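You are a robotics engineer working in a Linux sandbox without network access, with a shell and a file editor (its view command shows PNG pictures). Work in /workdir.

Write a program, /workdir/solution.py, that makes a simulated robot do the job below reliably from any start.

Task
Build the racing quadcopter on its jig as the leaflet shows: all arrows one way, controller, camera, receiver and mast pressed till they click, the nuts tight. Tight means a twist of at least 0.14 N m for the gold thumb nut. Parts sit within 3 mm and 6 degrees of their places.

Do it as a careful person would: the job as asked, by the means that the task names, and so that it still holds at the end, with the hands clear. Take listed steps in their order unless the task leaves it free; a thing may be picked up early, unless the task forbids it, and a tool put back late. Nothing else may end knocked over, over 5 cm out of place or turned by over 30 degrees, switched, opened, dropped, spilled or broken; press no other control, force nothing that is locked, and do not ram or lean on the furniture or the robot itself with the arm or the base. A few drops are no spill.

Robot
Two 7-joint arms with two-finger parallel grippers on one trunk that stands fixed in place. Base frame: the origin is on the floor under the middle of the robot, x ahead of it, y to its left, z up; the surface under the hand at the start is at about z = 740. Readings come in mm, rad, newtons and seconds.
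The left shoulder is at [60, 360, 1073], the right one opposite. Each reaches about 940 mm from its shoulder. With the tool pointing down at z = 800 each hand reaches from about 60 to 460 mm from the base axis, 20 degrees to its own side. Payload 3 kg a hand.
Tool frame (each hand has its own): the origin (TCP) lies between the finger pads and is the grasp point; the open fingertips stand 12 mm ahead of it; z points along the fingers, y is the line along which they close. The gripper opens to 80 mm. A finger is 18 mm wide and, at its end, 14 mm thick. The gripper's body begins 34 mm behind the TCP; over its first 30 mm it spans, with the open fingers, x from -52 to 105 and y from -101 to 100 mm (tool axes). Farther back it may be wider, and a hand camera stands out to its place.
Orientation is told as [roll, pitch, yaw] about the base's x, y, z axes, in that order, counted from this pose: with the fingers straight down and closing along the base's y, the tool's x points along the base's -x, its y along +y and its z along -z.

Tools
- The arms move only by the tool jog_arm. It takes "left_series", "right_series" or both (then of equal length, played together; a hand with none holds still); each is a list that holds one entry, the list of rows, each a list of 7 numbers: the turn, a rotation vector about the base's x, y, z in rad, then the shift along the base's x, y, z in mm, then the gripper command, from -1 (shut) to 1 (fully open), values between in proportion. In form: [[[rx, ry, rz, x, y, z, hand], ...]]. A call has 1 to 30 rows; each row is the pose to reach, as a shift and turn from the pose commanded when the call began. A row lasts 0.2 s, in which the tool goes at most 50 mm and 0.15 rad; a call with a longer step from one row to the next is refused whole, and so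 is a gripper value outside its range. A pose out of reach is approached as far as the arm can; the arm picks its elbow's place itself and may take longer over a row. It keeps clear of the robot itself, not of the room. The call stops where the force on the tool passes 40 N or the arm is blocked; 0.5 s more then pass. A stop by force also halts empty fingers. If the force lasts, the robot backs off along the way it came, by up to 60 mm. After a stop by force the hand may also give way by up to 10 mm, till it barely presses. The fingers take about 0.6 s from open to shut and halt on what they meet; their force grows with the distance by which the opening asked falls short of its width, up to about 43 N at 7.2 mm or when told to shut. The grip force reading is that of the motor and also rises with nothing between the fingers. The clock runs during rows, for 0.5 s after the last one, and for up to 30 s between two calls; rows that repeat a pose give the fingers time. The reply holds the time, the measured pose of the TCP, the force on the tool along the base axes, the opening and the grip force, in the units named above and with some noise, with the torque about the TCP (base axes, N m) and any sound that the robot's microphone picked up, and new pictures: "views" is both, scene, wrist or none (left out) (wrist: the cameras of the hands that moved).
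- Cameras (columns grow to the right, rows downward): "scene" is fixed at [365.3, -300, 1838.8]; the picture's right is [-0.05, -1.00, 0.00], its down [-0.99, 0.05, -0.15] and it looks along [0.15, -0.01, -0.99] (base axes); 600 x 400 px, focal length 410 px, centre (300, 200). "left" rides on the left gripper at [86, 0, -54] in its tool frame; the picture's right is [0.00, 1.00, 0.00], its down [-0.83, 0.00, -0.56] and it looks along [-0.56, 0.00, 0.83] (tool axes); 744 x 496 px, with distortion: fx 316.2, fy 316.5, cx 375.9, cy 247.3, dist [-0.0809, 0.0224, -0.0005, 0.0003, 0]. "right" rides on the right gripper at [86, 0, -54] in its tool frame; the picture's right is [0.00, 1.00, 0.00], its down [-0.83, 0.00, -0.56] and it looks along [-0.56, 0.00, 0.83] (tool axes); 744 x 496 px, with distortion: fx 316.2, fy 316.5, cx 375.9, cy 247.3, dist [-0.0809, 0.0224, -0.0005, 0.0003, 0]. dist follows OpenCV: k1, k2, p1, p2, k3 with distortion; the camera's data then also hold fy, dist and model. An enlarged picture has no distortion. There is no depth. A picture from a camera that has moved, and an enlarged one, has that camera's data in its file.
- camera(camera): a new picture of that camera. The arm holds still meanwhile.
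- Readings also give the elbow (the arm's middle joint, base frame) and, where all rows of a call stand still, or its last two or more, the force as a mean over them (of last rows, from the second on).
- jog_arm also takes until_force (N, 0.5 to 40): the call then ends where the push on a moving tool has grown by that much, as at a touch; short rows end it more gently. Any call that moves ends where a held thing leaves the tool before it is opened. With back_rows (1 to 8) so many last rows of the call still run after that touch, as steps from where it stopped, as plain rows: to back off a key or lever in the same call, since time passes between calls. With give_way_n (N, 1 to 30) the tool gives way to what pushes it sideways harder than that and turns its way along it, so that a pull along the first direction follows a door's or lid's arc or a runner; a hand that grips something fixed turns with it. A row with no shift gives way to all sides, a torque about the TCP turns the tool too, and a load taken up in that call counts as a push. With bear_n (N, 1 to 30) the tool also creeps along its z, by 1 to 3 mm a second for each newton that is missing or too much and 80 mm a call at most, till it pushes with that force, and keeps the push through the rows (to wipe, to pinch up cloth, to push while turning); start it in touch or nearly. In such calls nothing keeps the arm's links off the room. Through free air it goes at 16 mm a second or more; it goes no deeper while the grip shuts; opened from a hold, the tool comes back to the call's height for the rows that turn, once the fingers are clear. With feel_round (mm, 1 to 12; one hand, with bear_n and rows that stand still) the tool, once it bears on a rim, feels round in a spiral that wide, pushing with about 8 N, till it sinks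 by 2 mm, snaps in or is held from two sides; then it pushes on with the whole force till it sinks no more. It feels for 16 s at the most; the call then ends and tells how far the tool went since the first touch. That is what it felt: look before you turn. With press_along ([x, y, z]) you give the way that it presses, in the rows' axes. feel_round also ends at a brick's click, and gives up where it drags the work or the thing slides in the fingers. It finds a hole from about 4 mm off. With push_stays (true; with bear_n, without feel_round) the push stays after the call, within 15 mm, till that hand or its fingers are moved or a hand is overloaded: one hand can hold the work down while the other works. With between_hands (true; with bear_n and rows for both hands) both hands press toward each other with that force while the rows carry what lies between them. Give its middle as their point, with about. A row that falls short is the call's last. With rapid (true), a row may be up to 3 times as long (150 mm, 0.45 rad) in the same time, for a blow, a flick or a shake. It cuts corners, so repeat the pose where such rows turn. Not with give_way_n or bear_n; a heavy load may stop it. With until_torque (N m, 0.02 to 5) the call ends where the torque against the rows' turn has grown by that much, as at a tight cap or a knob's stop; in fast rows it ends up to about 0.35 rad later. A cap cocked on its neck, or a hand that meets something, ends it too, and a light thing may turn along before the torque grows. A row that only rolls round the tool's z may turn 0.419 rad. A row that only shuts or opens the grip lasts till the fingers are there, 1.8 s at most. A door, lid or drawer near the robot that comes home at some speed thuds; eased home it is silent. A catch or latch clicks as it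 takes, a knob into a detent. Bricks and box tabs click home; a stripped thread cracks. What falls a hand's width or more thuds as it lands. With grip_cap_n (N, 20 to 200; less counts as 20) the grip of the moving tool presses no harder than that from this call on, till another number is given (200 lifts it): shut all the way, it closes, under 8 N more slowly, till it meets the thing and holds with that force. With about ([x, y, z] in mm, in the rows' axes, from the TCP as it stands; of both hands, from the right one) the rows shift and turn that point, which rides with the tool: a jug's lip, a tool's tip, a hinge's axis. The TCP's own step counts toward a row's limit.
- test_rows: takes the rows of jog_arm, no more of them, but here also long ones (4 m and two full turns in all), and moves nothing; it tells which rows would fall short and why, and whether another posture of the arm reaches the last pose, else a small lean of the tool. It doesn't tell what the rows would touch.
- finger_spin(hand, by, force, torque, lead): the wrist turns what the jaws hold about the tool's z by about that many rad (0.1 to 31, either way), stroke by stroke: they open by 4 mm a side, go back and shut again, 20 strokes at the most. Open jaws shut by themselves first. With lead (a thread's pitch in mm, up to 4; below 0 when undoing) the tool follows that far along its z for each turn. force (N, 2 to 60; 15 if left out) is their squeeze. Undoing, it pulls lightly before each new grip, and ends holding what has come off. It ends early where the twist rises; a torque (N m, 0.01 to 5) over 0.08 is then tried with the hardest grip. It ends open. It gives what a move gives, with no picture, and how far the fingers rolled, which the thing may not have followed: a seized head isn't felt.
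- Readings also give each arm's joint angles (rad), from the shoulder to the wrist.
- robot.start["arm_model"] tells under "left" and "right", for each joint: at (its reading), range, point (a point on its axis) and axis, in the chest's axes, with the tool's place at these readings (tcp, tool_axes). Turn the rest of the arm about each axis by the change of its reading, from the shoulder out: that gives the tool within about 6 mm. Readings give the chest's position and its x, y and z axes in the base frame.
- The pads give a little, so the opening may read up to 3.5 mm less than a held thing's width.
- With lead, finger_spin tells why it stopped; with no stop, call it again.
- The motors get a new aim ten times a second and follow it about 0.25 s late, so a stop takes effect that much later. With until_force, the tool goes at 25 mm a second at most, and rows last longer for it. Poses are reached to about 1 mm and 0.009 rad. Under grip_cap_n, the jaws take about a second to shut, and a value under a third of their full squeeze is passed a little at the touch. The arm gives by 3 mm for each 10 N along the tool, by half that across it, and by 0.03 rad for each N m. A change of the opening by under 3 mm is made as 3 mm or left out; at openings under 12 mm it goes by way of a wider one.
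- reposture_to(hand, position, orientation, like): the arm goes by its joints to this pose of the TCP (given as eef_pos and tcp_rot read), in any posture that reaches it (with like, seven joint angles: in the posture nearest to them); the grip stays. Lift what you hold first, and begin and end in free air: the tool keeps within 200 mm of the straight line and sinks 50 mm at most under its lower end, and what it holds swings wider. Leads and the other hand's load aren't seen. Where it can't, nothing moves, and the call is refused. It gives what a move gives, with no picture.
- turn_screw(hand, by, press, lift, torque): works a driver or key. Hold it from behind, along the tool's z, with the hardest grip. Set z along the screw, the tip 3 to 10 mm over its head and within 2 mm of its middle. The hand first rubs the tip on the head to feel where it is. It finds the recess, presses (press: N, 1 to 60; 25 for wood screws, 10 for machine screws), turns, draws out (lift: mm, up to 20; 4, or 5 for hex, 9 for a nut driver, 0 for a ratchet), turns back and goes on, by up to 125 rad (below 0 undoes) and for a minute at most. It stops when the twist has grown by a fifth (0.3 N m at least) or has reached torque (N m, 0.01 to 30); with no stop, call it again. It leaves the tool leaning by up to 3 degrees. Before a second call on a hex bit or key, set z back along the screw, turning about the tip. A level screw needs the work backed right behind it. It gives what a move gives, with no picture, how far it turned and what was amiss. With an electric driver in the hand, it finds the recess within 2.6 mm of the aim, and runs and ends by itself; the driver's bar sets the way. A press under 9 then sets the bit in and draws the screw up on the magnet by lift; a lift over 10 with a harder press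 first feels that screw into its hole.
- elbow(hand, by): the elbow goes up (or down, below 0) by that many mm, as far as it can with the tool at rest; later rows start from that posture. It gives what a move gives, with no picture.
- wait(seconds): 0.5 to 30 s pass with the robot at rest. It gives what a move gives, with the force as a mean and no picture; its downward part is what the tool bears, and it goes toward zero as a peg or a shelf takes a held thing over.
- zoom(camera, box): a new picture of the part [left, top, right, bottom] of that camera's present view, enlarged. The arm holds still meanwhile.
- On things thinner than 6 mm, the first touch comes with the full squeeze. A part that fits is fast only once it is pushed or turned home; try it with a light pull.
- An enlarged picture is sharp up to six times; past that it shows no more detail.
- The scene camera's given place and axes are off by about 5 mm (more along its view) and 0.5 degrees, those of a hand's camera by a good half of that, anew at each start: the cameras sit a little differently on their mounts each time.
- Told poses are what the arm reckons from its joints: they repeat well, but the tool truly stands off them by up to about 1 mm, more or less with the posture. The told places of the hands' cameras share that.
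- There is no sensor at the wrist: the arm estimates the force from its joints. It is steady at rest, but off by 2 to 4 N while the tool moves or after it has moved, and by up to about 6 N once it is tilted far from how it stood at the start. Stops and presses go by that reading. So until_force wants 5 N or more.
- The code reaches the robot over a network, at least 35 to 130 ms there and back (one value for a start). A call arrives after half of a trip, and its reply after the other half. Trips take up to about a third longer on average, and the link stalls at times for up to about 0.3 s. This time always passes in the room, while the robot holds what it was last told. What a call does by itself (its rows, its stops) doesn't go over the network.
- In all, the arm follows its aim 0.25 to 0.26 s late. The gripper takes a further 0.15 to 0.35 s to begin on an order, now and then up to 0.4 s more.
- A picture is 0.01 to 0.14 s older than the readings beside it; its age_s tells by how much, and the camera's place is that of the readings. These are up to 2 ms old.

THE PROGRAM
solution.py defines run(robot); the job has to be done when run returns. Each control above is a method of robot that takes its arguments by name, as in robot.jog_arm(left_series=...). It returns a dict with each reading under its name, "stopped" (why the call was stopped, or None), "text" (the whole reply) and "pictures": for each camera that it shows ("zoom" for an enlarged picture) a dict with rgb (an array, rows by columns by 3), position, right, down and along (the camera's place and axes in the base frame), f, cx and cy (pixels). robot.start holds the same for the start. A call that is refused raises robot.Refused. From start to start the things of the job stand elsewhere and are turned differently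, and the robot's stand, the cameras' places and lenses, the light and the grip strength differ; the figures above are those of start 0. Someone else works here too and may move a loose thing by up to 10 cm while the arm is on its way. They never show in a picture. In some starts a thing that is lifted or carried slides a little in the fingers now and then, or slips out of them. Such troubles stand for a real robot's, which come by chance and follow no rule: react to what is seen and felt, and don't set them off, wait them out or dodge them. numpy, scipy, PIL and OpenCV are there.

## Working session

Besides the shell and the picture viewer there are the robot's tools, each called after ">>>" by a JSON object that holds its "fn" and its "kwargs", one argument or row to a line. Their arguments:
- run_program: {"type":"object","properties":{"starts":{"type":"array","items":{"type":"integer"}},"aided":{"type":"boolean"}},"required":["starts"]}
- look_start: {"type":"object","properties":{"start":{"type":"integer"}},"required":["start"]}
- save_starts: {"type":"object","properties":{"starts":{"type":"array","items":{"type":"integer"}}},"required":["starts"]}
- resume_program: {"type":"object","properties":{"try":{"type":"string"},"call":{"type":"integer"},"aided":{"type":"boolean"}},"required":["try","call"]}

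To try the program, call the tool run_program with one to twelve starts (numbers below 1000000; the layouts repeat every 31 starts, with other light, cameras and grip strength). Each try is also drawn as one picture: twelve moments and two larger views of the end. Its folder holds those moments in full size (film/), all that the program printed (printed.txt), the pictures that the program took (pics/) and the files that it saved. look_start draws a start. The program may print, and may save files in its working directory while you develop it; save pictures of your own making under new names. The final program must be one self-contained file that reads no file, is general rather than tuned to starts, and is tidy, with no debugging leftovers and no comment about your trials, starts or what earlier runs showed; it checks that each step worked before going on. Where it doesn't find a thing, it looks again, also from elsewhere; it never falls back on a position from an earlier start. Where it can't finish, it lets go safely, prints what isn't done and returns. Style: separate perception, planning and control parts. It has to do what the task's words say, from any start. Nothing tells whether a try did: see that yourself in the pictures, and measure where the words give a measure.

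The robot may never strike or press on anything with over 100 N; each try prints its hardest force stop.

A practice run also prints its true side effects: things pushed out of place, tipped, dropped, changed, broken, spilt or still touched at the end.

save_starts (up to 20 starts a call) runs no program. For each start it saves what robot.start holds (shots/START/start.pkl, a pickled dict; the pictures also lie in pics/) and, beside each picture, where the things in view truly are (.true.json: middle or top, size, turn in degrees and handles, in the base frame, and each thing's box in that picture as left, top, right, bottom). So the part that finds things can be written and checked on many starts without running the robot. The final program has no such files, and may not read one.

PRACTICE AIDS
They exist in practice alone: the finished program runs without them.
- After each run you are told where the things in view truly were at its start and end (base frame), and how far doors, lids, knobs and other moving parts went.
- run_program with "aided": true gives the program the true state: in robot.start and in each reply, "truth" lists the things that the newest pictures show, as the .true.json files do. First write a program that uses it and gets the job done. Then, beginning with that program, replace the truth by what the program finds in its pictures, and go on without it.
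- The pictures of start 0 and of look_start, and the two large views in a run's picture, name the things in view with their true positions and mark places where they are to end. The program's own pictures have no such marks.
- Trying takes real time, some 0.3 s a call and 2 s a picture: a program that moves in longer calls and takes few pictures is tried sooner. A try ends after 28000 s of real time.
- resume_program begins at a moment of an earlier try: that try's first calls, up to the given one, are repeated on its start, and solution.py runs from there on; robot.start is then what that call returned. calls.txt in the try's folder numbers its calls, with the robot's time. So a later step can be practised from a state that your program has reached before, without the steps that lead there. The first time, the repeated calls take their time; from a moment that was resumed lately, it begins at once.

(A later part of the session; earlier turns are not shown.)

```bash
cd /workdir; pkill -f mock.py; ls; wc -l src/*.py; cat solution.py; cat dev.py
```

```text
__pycache__
bak
dev.py
devlog.py
pics
runs
shots
solution.py
src
start0
tmp
worlds
xlib.py
   267 src/a_geometry.py
   192 src/b_models.py
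   142 src/c_world.py
   239 src/d_vision.py
   380 src/e_detect.py
   182 src/f_sense.py
    78 src/g_arm.py
   124 src/h_route.py
   199 src/i_grasp.py
   159 src/j_tactics.py
   114 src/k_hand.py
   221 src/l_rig.py
   303 src/m_job.py
  2600 total
exec(open('/workdir/dev.py').read())
def canon(arm,pose,q3=0.):
    behind = pose[:3, 3] - arm.wrist_behind * pose[:3, 2] - arm.shoulder
    q = np.array([np.arctan2(behind[1], behind[0]) * arm.axes[0, 2], 0.3, 0, 1.8, 0, 1.04, 0])
    tool, _, axes = arm.forward(q)
    q[6] = np.arctan2(np.cross(tool[:3, 1], pose[:3, 1]) @ axes[6], tool[:3, 1] @ pose[:3, 1])
    for _ in range(60):
        tool, points, axes = arm.forward(q)
        spin = cv2.Rodrigues(pose[:3, :3] @ tool[:3, :3].T)[0].ravel()
        miss = np.r_[(pose[:3, 3] - tool[:3, 3]) / 1000, spin, q3-q[2]]
        S = np.vstack([np.cross(axes, tool[:3, 3] - points).T / 1000, axes.T, np.eye(7)[2]])
        c = S.T @ np.linalg.solve(S @ S.T + 1e-6 * np.eye(7), miss); q=q+c*min(1,.4/np.abs(c).max())
    q[6] = arm.limits[6].mean() + wrap(q[6] - arm.limits[6].mean())
    return q
def run(robot):
    h=Hand(robot,'right'); t=0
    P=lambda x,y,z,yaw,lean=0: shift(x,y,z)@turn(z=yaw*DEG)@TOOL_DOWN@turn(y=lean*DEG)
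    L=[(P(450,-350,900,0),0),(P(700,-150,880,90),0),(P(700,-150,880,-90),0),(P(700,-150,880,-90),-.4),(P(700,-150,880,-90),.1),(P(380,-100,860,170),0),(P(600,100,860,150,40),0),(P(600,95,862,150,40),0),(P(400,-300,850,0,-26),0),(P(420,-350,990,0),0)]
    one=robot.start['right_eef_pos'][1]
    if abs(one+463.2)>.5 and False: pass
    for pose,q3 in L:
        q=canon(h.arm,pose,q3); q0=h.joints
        e=Rotation.from_matrix(pose[:3,:3]@TOOL_DOWN[:3,:3]).as_euler('xyz')
        try: r=robot.reposture_to(hand='right',position=pose[:3,3].tolist(),orientation=e.tolist(),like=q.tolist())
        except robot.Refused as x: print('refused',x); continue
        h.read(r); print(f"dt {r['t']-t:.2f} dq {np.abs(q-q0).max():.2f} dx {norm(pose[:3,3]-h.arm.forward(q0)[0][:3,3]):.0f}",'qerr',(h.joints-q).round(3),'miss',step_between(pose,h.pose).round(3),r['stopped'],[l for l in r['text'].split('\n') if not l.startswith(('t:','left_','right_','chest'))]); t=r['t']
import glob,pickle,time,sys
sys.path.insert(0,'/workdir')
for f_ in sorted(glob.glob('/workdir/src/[a-y]_*.py')): exec(compile(open(f_).read(),f_,'exec'))
np.set_printoptions(suppress=True,precision=2,linewidth=170)
import devlog; log=devlog.Log(); LIMIT=99; SPINS=6
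cv2.setNumThreads(1)
```

```bash
cd /workdir; cat src/a_geometry.py src/b_models.py src/c_world.py
```

```text
import contextlib
import copy
import functools
import itertools
from collections import Counter, namedtuple

import cv2
import numpy as np
from scipy.ndimage import distance_transform_edt
from scipy.spatial import ConvexHull
from scipy.spatial.transform import Rotation

# =====================================================================================
# Geometry (mm and rad; a pose is a 4 x 4 matrix)
# =====================================================================================

DEG = np.pi / 180
UP = np.array([0.0, 0.0, 1.0])


def shift(x=0.0, y=0.0, z=0.0):
    pose = np.eye(4)
    pose[:3, 3] = x, y, z
    return pose


def turn(x=0.0, y=0.0, z=0.0):
    """The pose of a rotation vector."""
    pose = np.eye(4)
    pose[:3, :3] = cv2.Rodrigues(np.array([x, y, z], float))[0]
    return pose


def motion(step):
    """The pose of six numbers: a shift, then a rotation vector."""
    pose = turn(*step[3:6])
    pose[:3, 3] = step[:3]
    return pose


def flat(x, y, z, yaw):
    return motion([x, y, z, 0, 0, yaw])


def inverse(pose):
    back = np.eye(4)
    back[:3, :3] = pose[:3, :3].T
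    back[:3, 3] = -pose[:3, :3].T @ pose[:3, 3]
    return back


def apply(pose, points):
    return np.asarray(points, float) @ pose[:3, :3].T + pose[:3, 3]


def placed(poses, points):
    """The points in each of many poses."""
    return points @ poses[:, :3, :3].transpose(0, 2, 1) + poses[:, None, :3, 3]


def raised(pose, height):
    return shift(z=height) @ pose


def moved(pose, step):
    """The pose shifted, and turned about its own origin, along the base's axes."""
    result = turn(*step[3:6]) @ pose
    result[:3, 3] = pose[:3, 3] + step[:3]
    return result


def step_between(start, end):
    """The step for which moved(start, step) is end."""
    spin = Rotation.from_matrix(end[:3, :3] @ start[:3, :3].T).as_rotvec()
    return np.r_[end[:3, 3] - start[:3, 3], spin]


def yaw_of(pose):
    return np.arctan2(pose[1, 0], pose[0, 0])


def heading_of(tool):
    """How far a tool that points down is turned about the upright."""
    return np.arctan2(-tool[0, 1], tool[1, 1])


def tilt_of(pose):
    return np.arccos(np.clip(pose[2, 2], -1, 1))


def wrap(angle):
    return (angle + np.pi) % (2 * np.pi) - np.pi


def norm(vectors):
    vectors = np.asarray(vectors, float)
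    return np.sqrt(np.einsum("...k,...k->...", vectors, vectors))


def unit(vectors):
    return vectors / (norm(vectors)[..., None] + 1e-12)


def circle(x, y, radius, corners=None):
    angles = np.linspace(0, 2 * np.pi, corners or (24 if radius < 5.5 else 40), endpoint=False)
    return np.c_[x + radius * np.cos(angles), y + radius * np.sin(angles)]


def mirrored(half):
    """A closed outline from its half on the +y side."""
    return np.array(list(half) + [(x, -y) for x, y in half[::-1] if y != 0], float)


def at_height(outline, z):
    return np.c_[outline, np.full(len(outline), float(z))]


def prism(outline, low, high):
    return np.vstack([at_height(outline, low), at_height(outline, high)])


def box(x0, x1, y0, y1, z0, z1):
    return np.array(list(itertools.product((x0, x1), (y0, y1), (z0, z1))), float)


def lathe(x, y, *profile):
    """An upright round solid from its (radius, height) pairs."""
    corners = len(circle(0, 0, profile[0][0]))
    return np.vstack([at_height(circle(x, y, radius, corners), z) for radius, z in profile])


def cylinder(x, y, radius, low, high):
    return lathe(x, y, (radius, low), (radius, high))


def rod(start, end, radius):
    start, end = np.array(start, float), np.array(end, float)
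    way = unit(end - start)
    side = unit(np.cross(way, UP))
    ring = circle(0, 0, radius) @ np.array([side, np.cross(way, side)])
    return np.vstack([start + ring, end + ring])


def rounded_box(x0, x1, y0, y1, z0, z1, radius):
    ball = unit(np.array([p for p in itertools.product((0, 0.45, 1), repeat=3) if max(p) == 1]))
    inner = box(x0 + radius, x1 - radius, y0 + radius, y1 - radius, z0 + radius, z1 - radius)
    return np.vstack([corner + radius * ball * out for corner, out in zip(inner, box(-1, 1, -1, 1, -1, 1))])


class Solid:
    """A convex solid, as its bounding planes."""

    def __init__(self, corners):
        self.corners = corners
        self.hull = ConvexHull(corners)
        self.planes = np.unique(self.hull.equations.round(4), axis=0)
        self.middle = (corners.min(0) + corners.max(0)) / 2
        self.radius = norm(corners - self.middle).max()
        self.rims = corners
        if len(corners) <= 16:
            pairs = corners[np.array(list(itertools.combinations(range(len(corners)), 2)))]
            self.rims = np.vstack([corners] + [pairs[:, 0] + share * (pairs[:, 1] - pairs[:, 0]) for share in (0.3, 0.7)])

    def gaps(self, points):
        """A lower bound of each point's distance; below zero inside."""
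        return (points @ self.planes[:, :3].T + self.planes[:, 3]).max(1)

    def skin(self, spacing):
        """Points all over the solid's surface, about that far apart."""
        points = [self.corners]
        for a, b, c in self.corners[self.hull.simplices]:
            count = int(max(norm(a - b), norm(b - c), norm(c - a)) / spacing * 2) + 1
            u, v = np.array([(i, j) for i in range(count + 1) for j in range(count + 1 - i)]).T[..., None] / count
            points.append(a + u * (b - a) + v * (c - a))
        points = np.vstack(points)
        return points[np.unique(np.round(points / spacing), axis=0, return_index=True)[1]]

    def heights(self, pose, places):
        """How low and how high the solid, in that pose, reaches over each place; low is above high beside it."""
        normals = self.planes[:, :3] @ pose[:3, :3].T
        room = (normals @ pose[:3, 3] - self.planes[:, 3]) - places @ normals[:, :2].T
        rise = np.where(np.abs(normals[:, 2]) < 1e-4, 1e-4, normals[:, 2])
        return (room[:, rise < 0] / rise[rise < 0]).max(1), (room[:, rise > 0] / rise[rise > 0]).min(1)

    def hides(self, points, eye, grown):
        """Which points the solid, grown by that much, hides from the eye."""
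        rays = eye - points
        share = np.clip(((self.middle - points) * rays).sum(1) / (rays * rays).sum(1), 0, 1)
        hidden = norm(points + share[:, None] * rays - self.middle) < self.radius + max(grown, 0)
        if hidden.any():
            height = points[hidden] @ self.planes[:, :3].T + self.planes[:, 3] - grown
            slope = rays[hidden] @ self.planes[:, :3].T
            cut = -height / np.where(np.abs(slope) < 1e-9, 1e-9, slope)
            enter = np.where(slope <= -1e-9, cut, 0).max(1)
            leave = np.where(slope > -1e-9, cut, 1).min(1)
            hidden[hidden] = np.maximum(enter, 0) < leave
        return hidden


class Shape:
    """A rigid thing: convex solids, and outlines (holes, prints) that face up in its own frame.

    Both come as (colour, corners); the colour is None where it tells nothing.
    """

    def __init__(self, solids, marks=(), spacing=1.0):
        self.colours = [colour for colour, _ in solids]
        self.solids = [Solid(corners) for _, corners in solids]
        self.marks = list(marks)
        self.corners = np.vstack([corners for _, corners in list(solids) + self.marks])
        ends, sides, first = [], [], 0
        for solid in self.solids:
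            normals = solid.hull.equations[:, :3]
            for face, (triangle, others) in enumerate(zip(solid.hull.simplices, solid.hull.neighbors)):
                for k, other in enumerate(others):
                    if face < other and normals[face] @ normals[other] < 0.99999:
                        ends.append(first + np.delete(triangle, k))
                        sides.append((normals[face], normals[other]))
            first += len(solid.corners)
        for _, mark in marks:
            ends += [first + np.array([k, (k + 1) % len(mark)]) for k in range(len(mark))]
            sides += [(UP, UP)] * len(mark)
            first += len(mark)
        ends, sides = np.array(ends), np.array(sides)
        lengths = norm(self.corners[ends[:, 1]] - self.corners[ends[:, 0]])
        counts = np.maximum(1, np.round(lengths / spacing)).astype(int)
        edge = np.repeat(np.arange(len(ends)), counts)
        self.ends, self.sides, self.lengths = ends[edge], sides[edge], (lengths / counts)[edge]
        self.share = np.concatenate([(np.arange(n) + 0.5) / n for n in counts])[:, None]
        start, end = self.corners[self.ends[:, 0]], self.corners[self.ends[:, 1]]
        self.points, self.tangents = start + self.share * (end - start), unit(end - start)
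        bend = (self.sides[:, 0] * self.sides[:, 1]).sum(1)
        self.sharp = (bend < 0.5) | (bend == 1)
        self.middle = (self.corners.min(0) + self.corners.max(0)) / 2
        self.radius = norm(self.corners - self.middle).max()

    def hides(self, points, eye, grown=-0.05):
        hidden = np.zeros(len(points), bool)
        for solid in self.solids:
            hidden[~hidden] = solid.hides(points[~hidden], eye, grown)
        return hidden

    def edges_seen(self, eye, most):
        """Indices of up to so many edge points that show from the eye (given in the shape's frame)."""
        facing = np.einsum("nkj,nj->nk", self.sides, eye - self.points) > 0
        seen = np.flatnonzero((facing[:, 0] != facing[:, 1]) | (facing[:, 0] & self.sharp))
        run = np.cumsum(self.lengths[seen])
        seen = seen[np.unique(np.searchsorted(run, np.linspace(0, run[-1], most, endpoint=False)))]
        return seen[~self.hides(self.points[seen], eye)]

    def gaps(self, points):
        return np.min([solid.gaps(points) for solid in self.solids], axis=0)

    def relief(self, pose, pitch=1.0):
        """The shape from above, on a grid: its first cell, and each cell's top, solid (or -1) and that solid's foot."""
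        corners = apply(pose, self.corners)[:, :2] / pitch
        first = np.floor(corners.min(0)).astype(int) - 1
        size = np.ceil(corners.max(0)).astype(int) + 2 - first
        top, foot, owner = np.full(size, -np.inf, np.float32), np.zeros(size, np.float32), np.full(size, -1)
        for index, solid in enumerate(self.solids):
            span = apply(pose, solid.corners)[:, :2] / pitch - first
            cells = np.mgrid[tuple(slice(int(a), int(b) + 2) for a, b in zip(span.min(0), span.max(0)))].reshape(2, -1)
            low, high = solid.heights(pose, (cells.T + first) * pitch)
            above = (low <= high) & (high > top[tuple(cells)])
            cells = tuple(cells[:, above])
            top[cells], foot[cells], owner[cells] = high[above], low[above], index
        return first, top, owner, foot
# =====================================================================================
# The kit. A part's frame has its origin on the underside, x along the arrow and z up.
# =====================================================================================

def arrow(x, length, z):
    half = [(x - length / 2, 0.13 * length), (x, 0.13 * length), (x, 0.35 * length), (x + length / 2, 0)]
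    return at_height(mirrored(half), z)


def hole(x, y, radius, z):
    return None, at_height(circle(x, y, radius), z)


def pin(x, y, radius, low, high, bevel, run=None):
    return lathe(x, y, (radius, low), (radius, high - (run or bevel)), (radius - bevel, high))


def four(x, y):
    return [(x, y), (x, -y), (-x, y), (-x, -y)]


def block(half_x, half_y, bevel, low, high):
    half = [(-half_x, half_y - bevel), (bevel - half_x, half_y), (half_x - bevel, half_y), (half_x, half_y - bevel)]
    return prism(mirrored(half), low, high)


def motor_arm(colour):
    """The origin is at the hole for the stud, and the motor lies along x."""
    return Shape([(colour, prism(mirrored([(-21, 5), (-8, 8.5), (84, 7.1)]), 0, 5)),
                  (colour, cylinder(96, 0, 15.5, 0, 5)), (colour, rounded_box(34, 60, -5.8, 5.8, 3, 10, 1.2)),
                  ("black", box(60, 83, -3.9, 3.9, 4, 6.6)), (None, cylinder(96, 0, 12, 5, 10)),
                  ("black", pin(96, 0, 13.9, 10, 24, 0.8)), (None, pin(96, 0, 2.5, 24, 34, 0.5))],
                 [hole(0, 0, 2.7, 5), hole(-15, 0, 1.75, 5)] + [hole(96 + x, y, 2.55, 24) for x, y in circle(0, 0, 8.5, 6)])


STUDS = four(40, 22)
POSTS = four(15.25, 15.25)
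PLATE = prism(mirrored([(-75, 18), (-52, 29), (52, 29), (80, 14)]), 0, 3)
BOARD = mirrored([(-20.5, 16.5), (-19.33, 19.33), (-16.5, 20.5), (16.5, 20.5), (19.33, 19.33), (20.5, 16.5)])
STUD_HOLES = [hole(x, y, 2.8, 3) for x, y in STUDS]

SHAPES = {
    "jig": Shape(
        [("wood", box(-124.3, 124.3, -106.3, 106.3, 0, 6)), (None, box(-71.75, 74.65, -19.8, 19.8, 6, 17.6)),
         (None, pin(-63, 0, 4.9, 17.6, 24.9, 0.8)), (None, pin(65.9, 0, 3, 17.6, 24.9, 0.8))]
        + [(None, cylinder(x, y, 11.75, 6, 20.6)) for x, y in four(107.5, 89.6)],
        [("orange", arrow(99.8, 35.8, 6))], spacing=2),
    "rack": Shape(
        [("wood", box(-130, 130, -57.5, 57.5, 0, 5))]
        + [("wood", box(-130, 130, y - 4, y + 4, 5, 15)) for y in (-39.5, 39.5)], spacing=3),
    "peg strip": Shape(
        [("wood", box(-80, 80, -16, 16, 0, 5.5))] + [(None, cylinder(x, 0, 2.2, 5.5, 16)) for x in (-60, -20, 20, 60)],
        spacing=2),
    "leaflet": Shape(
        [("white", np.array([(x, y, z) for y in (-210, 210) for x, z in ((0, 0), (131, 266.5), (132, 266), (1, 0))])),
         (None, np.array([(x, y, z) for y in (-209, 209) for x, z in ((2, 0), (62, 120), (165, 0))]))], spacing=5),
    "bottom plate": Shape(
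        [("black", PLATE)] + [(None, pin(x, y, 2.5, 3, 52.4, 1, 1.2)) for x, y in STUDS]
        + [(None, pin(x, y, 1.4, 3, 7.6, 0.5)) for x, y in four(29.39, 11.39)],
        [("orange", arrow(0, 32.2, 3.15)), hole(-63, 0, 5.25, 3), hole(66, 0, 3.25, 3)]),
    "orange arm": motor_arm("orange"),
    "white arm": motor_arm("white"),
    "deck plate": Shape(
        [("grey", PLATE)] + [(None, pin(x, y, 1.5, 3, 22.4, 0.6, 1.2)) for x, y in POSTS]
        + [(None, pin(x, 0, radius, 3, 8, 0.6)) for x, radius in ((-64, 2.5), (-53.5, 1.5), (56, 2.5), (66.5, 1.5))],
        [("orange", arrow(31, 14.1, 3.1)), ("black", at_height(mirrored([(-11.5, 11.5), (11.5, 11.5)]), 3.2))]
        + STUD_HOLES),
    "power board": Shape(
        [("blue", prism(BOARD, 0, 9)), ("black", rod((-25, -9, 4.5), (-25, 9, 4.5), 4.35))],
        [("white", arrow(0, 20.1, 9)), ("black", at_height([(-9, -15), (9, -15), (9, -19), (-9, -19)], 9))]
        + [hole(x, y, 1.9, 9) for x, y in POSTS]),
    "controller": Shape(
        [("red", prism(BOARD, 4.3, 10)), ("black", prism(BOARD, 0, 4.3))],
        [("white", arrow(0, 20.1, 10))] + [hole(x, y, 1.9, 10) for x, y in POSTS]),
    "receiver": Shape(
        [("green", rounded_box(-10.9, 10.9, -9.4, 9.4, 6.4, 16, 1.4)), ("green", block(10.7, 9.2, 0.8, 0, 6.4))]
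        + [("black", rod((-10.9, 5.2 * side, 11.7), (-26.8, 10.9 * side, 15.4), 1.3)) for side in (1, -1)]),
    "camera": Shape(
        [("yellow", rounded_box(-11, 11, -9.5, 9.5, 5.5, 24, 2.1)), ("yellow", block(10.9, 9.4, 1.2, 0, 5.5)),
         ("black", apply(shift(0, 0, 14.5) @ turn(0, np.pi / 2, 0), pin(0, 0, 6.9, 11, 20, 1)))]),
    "standoff": Shape([("purple", cylinder(0, 0, 6, 0, 30))], [hole(0, 0, 2.9, 30)]),
    "top plate": Shape(
        [("black", PLATE), (None, pin(0, 0, 4, 3, 12.2, 1))], [("orange", arrow(64, 22.2, 3.1))] + STUD_HOLES),
    "nut": Shape([("yellow", cylinder(0, 0, 10.1, 2.1, 12)), (None, cylinder(0, 0, 7.2, 0, 2.1))], [hole(0, 0, 2.7, 12)]),
    "mast": Shape(
        [("white", lathe(0, 0, (19, 36), (19, 41), (18.6, 42.5), (17.5, 43.6), (16, 44))),
         ("black", cylinder(0, 0, 14, 0, 9.5)), ("black", cylinder(0, 0, 8.6, 9.5, 12.2)),
         ("black", cylinder(0, 0, 4, 12.2, 36))]),
}

ROUND = ("standoff", "nut", "mast")
SIDES = [(0, 1, 0), (0, -1, 0)]
FALLEN = {  # the directions, in a part's frame, that can point down when it does not stand upright
    "bottom plate": [(0, 0, 1), (0, 1, 0.09), (0, -1, 0.09)], "deck plate": [(0, 0.25, 1), (0, -0.25, 1)],
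    "top plate": [(0, 0.2, 1), (0, -0.2, 1)], "orange arm": [(-0.07, 1, 0.08), (-0.07, -1, 0.08)],
    "white arm": [(-0.07, 1, 0.08), (-0.07, -1, 0.08)], "power board": [(0, 0, 1), (1, 0, 0)] + SIDES,
    "controller": [(0, 0, 1), (1, 0, 0), (-1, 0, 0)] + SIDES, "receiver": SIDES + [(0, 0, 1), (1, 0, 0)],
    "camera": SIDES + [(0, 0, 1), (-1, 0, 0)], "standoff": [(0, 1, 0)], "nut": [(0, 0, 1), (0, 1, 0)],
    "mast": [(0, 1, -0.14), (0, 0, 1)]}


@functools.cache
def rests(kind):
    """The poses in which a thing can lie on a level top, its middle over the origin; upright comes first."""
    shape, poses = SHAPES[kind], []
    for down in unit(np.array([-UP] + FALLEN.get(kind, []), float)):
        axis = np.cross(down, -UP)
        pose = turn(*(unit(axis) if axis.any() else np.array([1.0, 0, 0])) * np.arccos(-down[2]))
        middle = apply(pose, shape.middle)
        poses.append(shift(-middle[0], -middle[1], -apply(pose, shape.corners)[:, 2].min()) @ pose)
    return poses


def rest_of(kind, pose):
    """The number of the rest that this pose is nearest to."""
    if kind in ROUND:
        return int(np.argmin([abs(rest[2, 2] - pose[2, 2]) for rest in rests(kind)]))
    return int(np.argmax([rest[2, :3] @ pose[2, :3] for rest in rests(kind)]))


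TOOL_DOWN = np.diag([-1.0, 1.0, -1.0, 1.0])
FULLY_OPEN = 80.0


def finger_solids(width):
    """The two fingers, that far apart, in the tool's frame: pads, tips and their slanted stems."""
    side = [(-8.55, -5.3), (8.55, -5.3), (8.55, 9.85), (6.2, 12), (-6.2, 12), (-8.55, 9.85)]
    stem = [(8.55, 8.1, -5.3), (8.55, 15.6, -5.3), (10.6, 25.05, -22.5), (10.6, 17.4, -22.5)]
    finger = [np.array([(x, y, z) for x, z in side for y in faces]) for faces in ((-0.1, 9.45), (9.45, 14.3))]
    finger.append(np.array([(sign * x, y, z) for sign in (1, -1) for x, y, z in stem]))
    return [apply(turn(z=angle) @ shift(y=width / 2), solid) for angle in (0, np.pi) for solid in finger]


def palm_solids(width):
    """The rest of the hand: the fingers' roots, the body, the box and the camera on it, and the flange."""
    roots = [apply(turn(z=angle) @ shift(y=width / 2), box(-10.6, 10.6, 11, 26, -34, -22.5)) for angle in (0, np.pi)]
    body = np.vstack([box(-21, 21, -101, 101, -36, -34), box(-32, 32, -104, 104, -100, -60)])
    return roots + [body, box(-53, -26, -16, 16, -84, -46), box(26, 106, -22, 22, -85, -58),
                    box(72, 106, -16, 16, -60, -43), cylinder(0, 0, 48, -160, -88)]


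@functools.lru_cache(maxsize=8)
def hand_shape(width):
    return Shape([(None, solid) for solid in finger_solids(width) + palm_solids(width)[:3]], spacing=50)


# A seat: where a part belongs in the jig's frame, how far above that its holes meet the pins, and how it is made fast.
Seat = namedtuple("Seat", "kind pose entry fastening", defaults=[None])
ARM_SEATS = [Seat("orange arm" if x > 0 else "white arm", flat(x, y, 21, np.arctan2(np.sign(y), np.sign(x))), 49.4)
             for x, y in STUDS]
SEATS = ([Seat("bottom plate", shift(z=18), 7)] + ARM_SEATS
         + [Seat("deck plate", shift(z=26), 44.4), Seat("power board", shift(z=29), 19.4),
            Seat("controller", shift(z=38), 10.4, "click"), Seat("receiver", shift(-59, 0, 29), 5, "click"),
            Seat("camera", shift(61, 0, 29), 5, "click")]
         + [Seat("standoff", shift(x, y, 29), 41.4) for x, y in STUDS] + [Seat("top plate", shift(z=59), 11.4)]
         + [Seat("nut", shift(x, y, 62), 8.4, "thread") for x, y in STUDS] + [Seat("mast", shift(z=62), 9.2, "click")])
KIT = Counter(seat.kind for seat in SEATS)

# A pinch: a point between two faces, the line across them (None if the part is round there), their distance,
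# how far past the point the fingertips should and must reach, and a cost. Those under 1 are firm enough for fitting.
# In a skew pinch the pads do not lie flat on faces, so the part may turn between them.
Pinch = namedtuple("Pinch", "point axis width sink least cost skew", defaults=[False])
ALONG, ACROSS = (1, 0, 0), (0, 1, 0)


def edge_pinches(*places):
    return [Pinch((x, 0, 1.5), ACROSS, 58, 4, 0.8, abs(x) / 40) for x in places]


ARM_PINCHES = [Pinch((x, 0, 2.5), ACROSS, width, 4, 1, cost) for x, width, cost in
               ((46, 15.4, 0), (30, 15.8, 0.5), (62, 14.9, 0.6))] + [Pinch((96, 0, 17), None, 27.8, 5, 2, 2)]
BOARD_PINCHES = [Pinch((0, 0, 5), ACROSS, 41, 4, 1, 0), Pinch((0, 0, 5), (0, 0, 1), 10, 5, 1, 2)] + [
    Pinch((0, 0, 5), (1, y, 0), 54.7, 4, 1, 3) for y in (1, -1)]
PINCHES = {
    "bottom plate": edge_pinches(0, 9, -9) + [Pinch((x, 0, 42), ACROSS, 49, 6, 2, 2) for x in (40, -40)]
    + [Pinch((x, y, 40), None, 5, 6, 3, 4) for x, y in STUDS],
    "deck plate": edge_pinches(0, 10, -10, 25, -25) + [Pinch((0, 0, 14), (1, y, 0), 46.1, 5, 2, 3) for y in (1, -1)]
    + [Pinch((0, y, 14), ALONG, 33.5, 5, 2, 2.5) for y in (15.25, -15.25)]
    + [Pinch((x, 0, 14), ACROSS, 33.5, 5, 2, 2.5) for x in (15.25, -15.25)],
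    "top plate": edge_pinches(0, 12, -12, 25, -25, 38, -38) + [Pinch((0, 0, 8), None, 8, 4, 2, 2.5)],
    "orange arm": ARM_PINCHES, "white arm": ARM_PINCHES,
    "power board": BOARD_PINCHES + [Pinch((-4.4, 0, 4.5), ALONG, 49.9, 4, 2, 1.5)],
    "controller": BOARD_PINCHES + [Pinch((0, 0, 5), ALONG, 41, 4, 1, 0.2)],
    "receiver": [Pinch((0, 0, 9), ACROSS, 18.8, 5, 2, 0), Pinch((0, 0, 8), (0, 0, 1), 16, 5, 2, 1)],
    "camera": [Pinch((0, 0, 14.5), ACROSS, 19, 5, 2, 0), Pinch((4.5, 0, 14.5), ALONG, 31, 8, 3, 1),
               Pinch((0, 0, 12), (0, 0, 1), 24, 6, 2, 1)],
    "standoff": [Pinch((0, 0, 24), None, 12, 5, 2.5, 0), Pinch((0, 0, 6), None, 12, 5, 2.5, 1),
                 Pinch((0, 0, 15), (0, 0, 1), 30, 5, 2.5, 1)],
    "nut": [Pinch((0, 0, 7), None, 20.2, 4.5, 2, 0), Pinch((0, 0, 6), (0, 0, 1), 12, 5, 2.5, 1)],
    "mast": [Pinch((0, 0, 38.5), None, 38, 6, 2.5, 0), Pinch((0, 0, 5), None, 28, 5, 2.5, 1.5),
             Pinch((0, 0, 22), (0, 0, 1), 44, 5, 2.5, 2)],
}
# =====================================================================================
# The world: what stands where, and how high the hand has to be to clear it
# =====================================================================================

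TIGHT, WIDE, ROOMY = 1.2, 4.0, 12.0  # sideways margins: for the fingers, for the rest of the hand, and on the way
Load = namedtuple("Load", "thing hold pinch")  # a part in the hand, its pose in the tool's frame, and where it is held


def looked_up(first, heights, places, pitch=1.0):
    """The heights of a grid with an empty border, at these places."""
    rows, columns = (np.clip(places[..., k] / pitch - first[k] + 0.5, 0, heights.shape[k] - 1).astype(np.intp)
                     for k in (0, 1))
    return heights[rows, columns]


class Thing:
    """Something on the table; doubt is how far off (mm) its pose may be."""

    def __init__(self, kind, pose, doubt):
        self.kind, self.shape, self.seat = kind, SHAPES[kind], None
        self.put(pose, doubt)

    def put(self, pose, doubt):
        self.pose, self.doubt, self.reliefs = pose, doubt, {}
        self.middle, corners = apply(pose, self.shape.middle), apply(pose, self.shape.corners)
        self.low, self.high = corners.min(0), corners.max(0)

    @property
    def body(self):
        return self.shape, self.pose

    def heights(self, places, margin):
        """How high the thing reaches within that margin of each place; 0 where it is farther off."""
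        if not self.reliefs:
            first, top, _, _ = self.shape.relief(self.pose)
            self.reliefs[0] = first, np.maximum(top, 0)
        grow = round(margin + self.doubt) if margin else 0
        if grow not in self.reliefs:
            first, top = self.reliefs[0]
            disc = cv2.getStructuringElement(cv2.MORPH_ELLIPSE, (2 * grow + 1,) * 2)
            self.reliefs[grow] = first - grow, cv2.dilate(np.pad(top, grow), disc)
        return looked_up(*self.reliefs[grow], places)

    def lies_on(self, other):
        if (self.low[:2] > other.high[:2]).any() or (self.high[:2] < other.low[:2]).any():
            return False
        first, _, owner, foot = self.shape.relief(self.pose)
        below = other.heights(np.argwhere(owner >= 0) + first, 0)
        gaps = (foot[owner >= 0] - below)[below > 0]
        return len(gaps) > 8 and np.median(gaps) > -2.5


class World:
    def __init__(self, level):
        self.level, self.things, self.walls, self.jig = level, [], [], None
        self.hints, self.random = [], np.random.default_rng(0)
        self.clutter = np.zeros(2), np.zeros((1, 1), np.float32), 1.0

    def loose(self, *kinds):
        return [thing for thing in self.things if thing.kind in (kinds or KIT) and not thing.seat]

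    def fixed(self):
        return [thing for thing in self.things if thing.kind not in KIT or thing.seat]

    def others(self, *left_out):
        return [thing for thing in self.things if thing not in left_out]

    def missing(self, kind):
        return KIT[kind] - sum(thing.kind == kind for thing in self.things)

    def occupant(self, seat):
        return next((thing for thing in self.things if thing.seat is seat), None)

    def open_seats(self, *kinds):
        return [seat for seat in SEATS if seat.kind in (kinds or KIT) and not self.occupant(seat)]

    def finished_build(self):
        return [Thing(seat.kind, self.jig.pose @ seat.pose, 0.0) for seat in SEATS]

    def to_come(self, seat):
        """The parts that will be built in between now and this seat's turn."""
        earlier = itertools.takewhile(lambda pair: pair[0] is not seat, zip(SEATS, self.finished_build))
        return [thing for other, thing in earlier if not self.occupant(other)]

    def heights(self, places, margin, things):
        """How high the table, the walls or these things reach within that margin of each place."""
        heights = np.full(places.shape[:-1], self.level, np.float32)
        flat_list = places.reshape(-1, places.shape[-1])
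        low, high = flat_list.min(0), flat_list.max(0)
        for thing in things:
            reach = margin + thing.doubt + 1
            near = (thing.low[:2] - reach < high[:2]).all() and (thing.high[:2] + reach > low[:2]).all()
            if near and (len(low) < 3 or thing.high[2] + 30 > low[2]):
                np.maximum(heights, thing.heights(places, margin), out=heights)
        for out, distance in self.walls:
            if (np.maximum(low[:2] * out[:2], high[:2] * out[:2])).sum() > distance - margin:
                heights[places[..., :2] @ out[:2] > distance - margin] = 1e4
        return heights

    def rise(self, points, margin, things):
        """How far each set of points has to go up to be over all that is within the margin; far below zero, a bound."""
        return np.maximum((self.heights(points, margin, things) - points[..., 2]).max(-1), -30)

    def clutter_at(self, places):
        """How high something that is no known thing may reach at each place."""
        first, heights, pitch = self.clutter
        return self.level + looked_up(first, heights, places, pitch)


def skin_of(solids, spacing):
    """Points over the outside of these solids."""
    points = np.vstack([solid.skin(spacing) for solid in solids])
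    return points[np.min([solid.gaps(points) for solid in solids], axis=0) > -1]


@functools.cache
def part_points(kind):
    return skin_of(SHAPES[kind].solids, 3.5)


PAD = box(-9, 9, 0, 14.3, -5.3, 12)
FINGER_POINTS = skin_of([Solid(corners) for corners in (PAD, finger_solids(0)[2], palm_solids(0)[0])], 2.6)
PALM_POINTS = skin_of([Solid(corners) for corners in palm_solids(0)[2:]], 8.0)
PALM_POINTS = PALM_POINTS[(PALM_POINTS[:, 2] > -99) | (norm(PALM_POINTS[:, :2]) > 45)]


def finger_points(width):
    one = FINGER_POINTS + [0, width / 2, 0]
    return np.vstack([one, one * [-1, -1, 1]])


def finger_rise(world, poses, width, things, margin=TIGHT):
    return world.rise(placed(poses, finger_points(width)), margin, things) + 0.3


def palm_rise(world, poses, things, margin=WIDE):
    return world.rise(placed(poses, PALM_POINTS), margin, things) + 2.5


def hand_rise(world, poses, width, things, margin=TIGHT):
    return np.maximum(finger_rise(world, poses, width, things, margin), palm_rise(world, poses, things))
```

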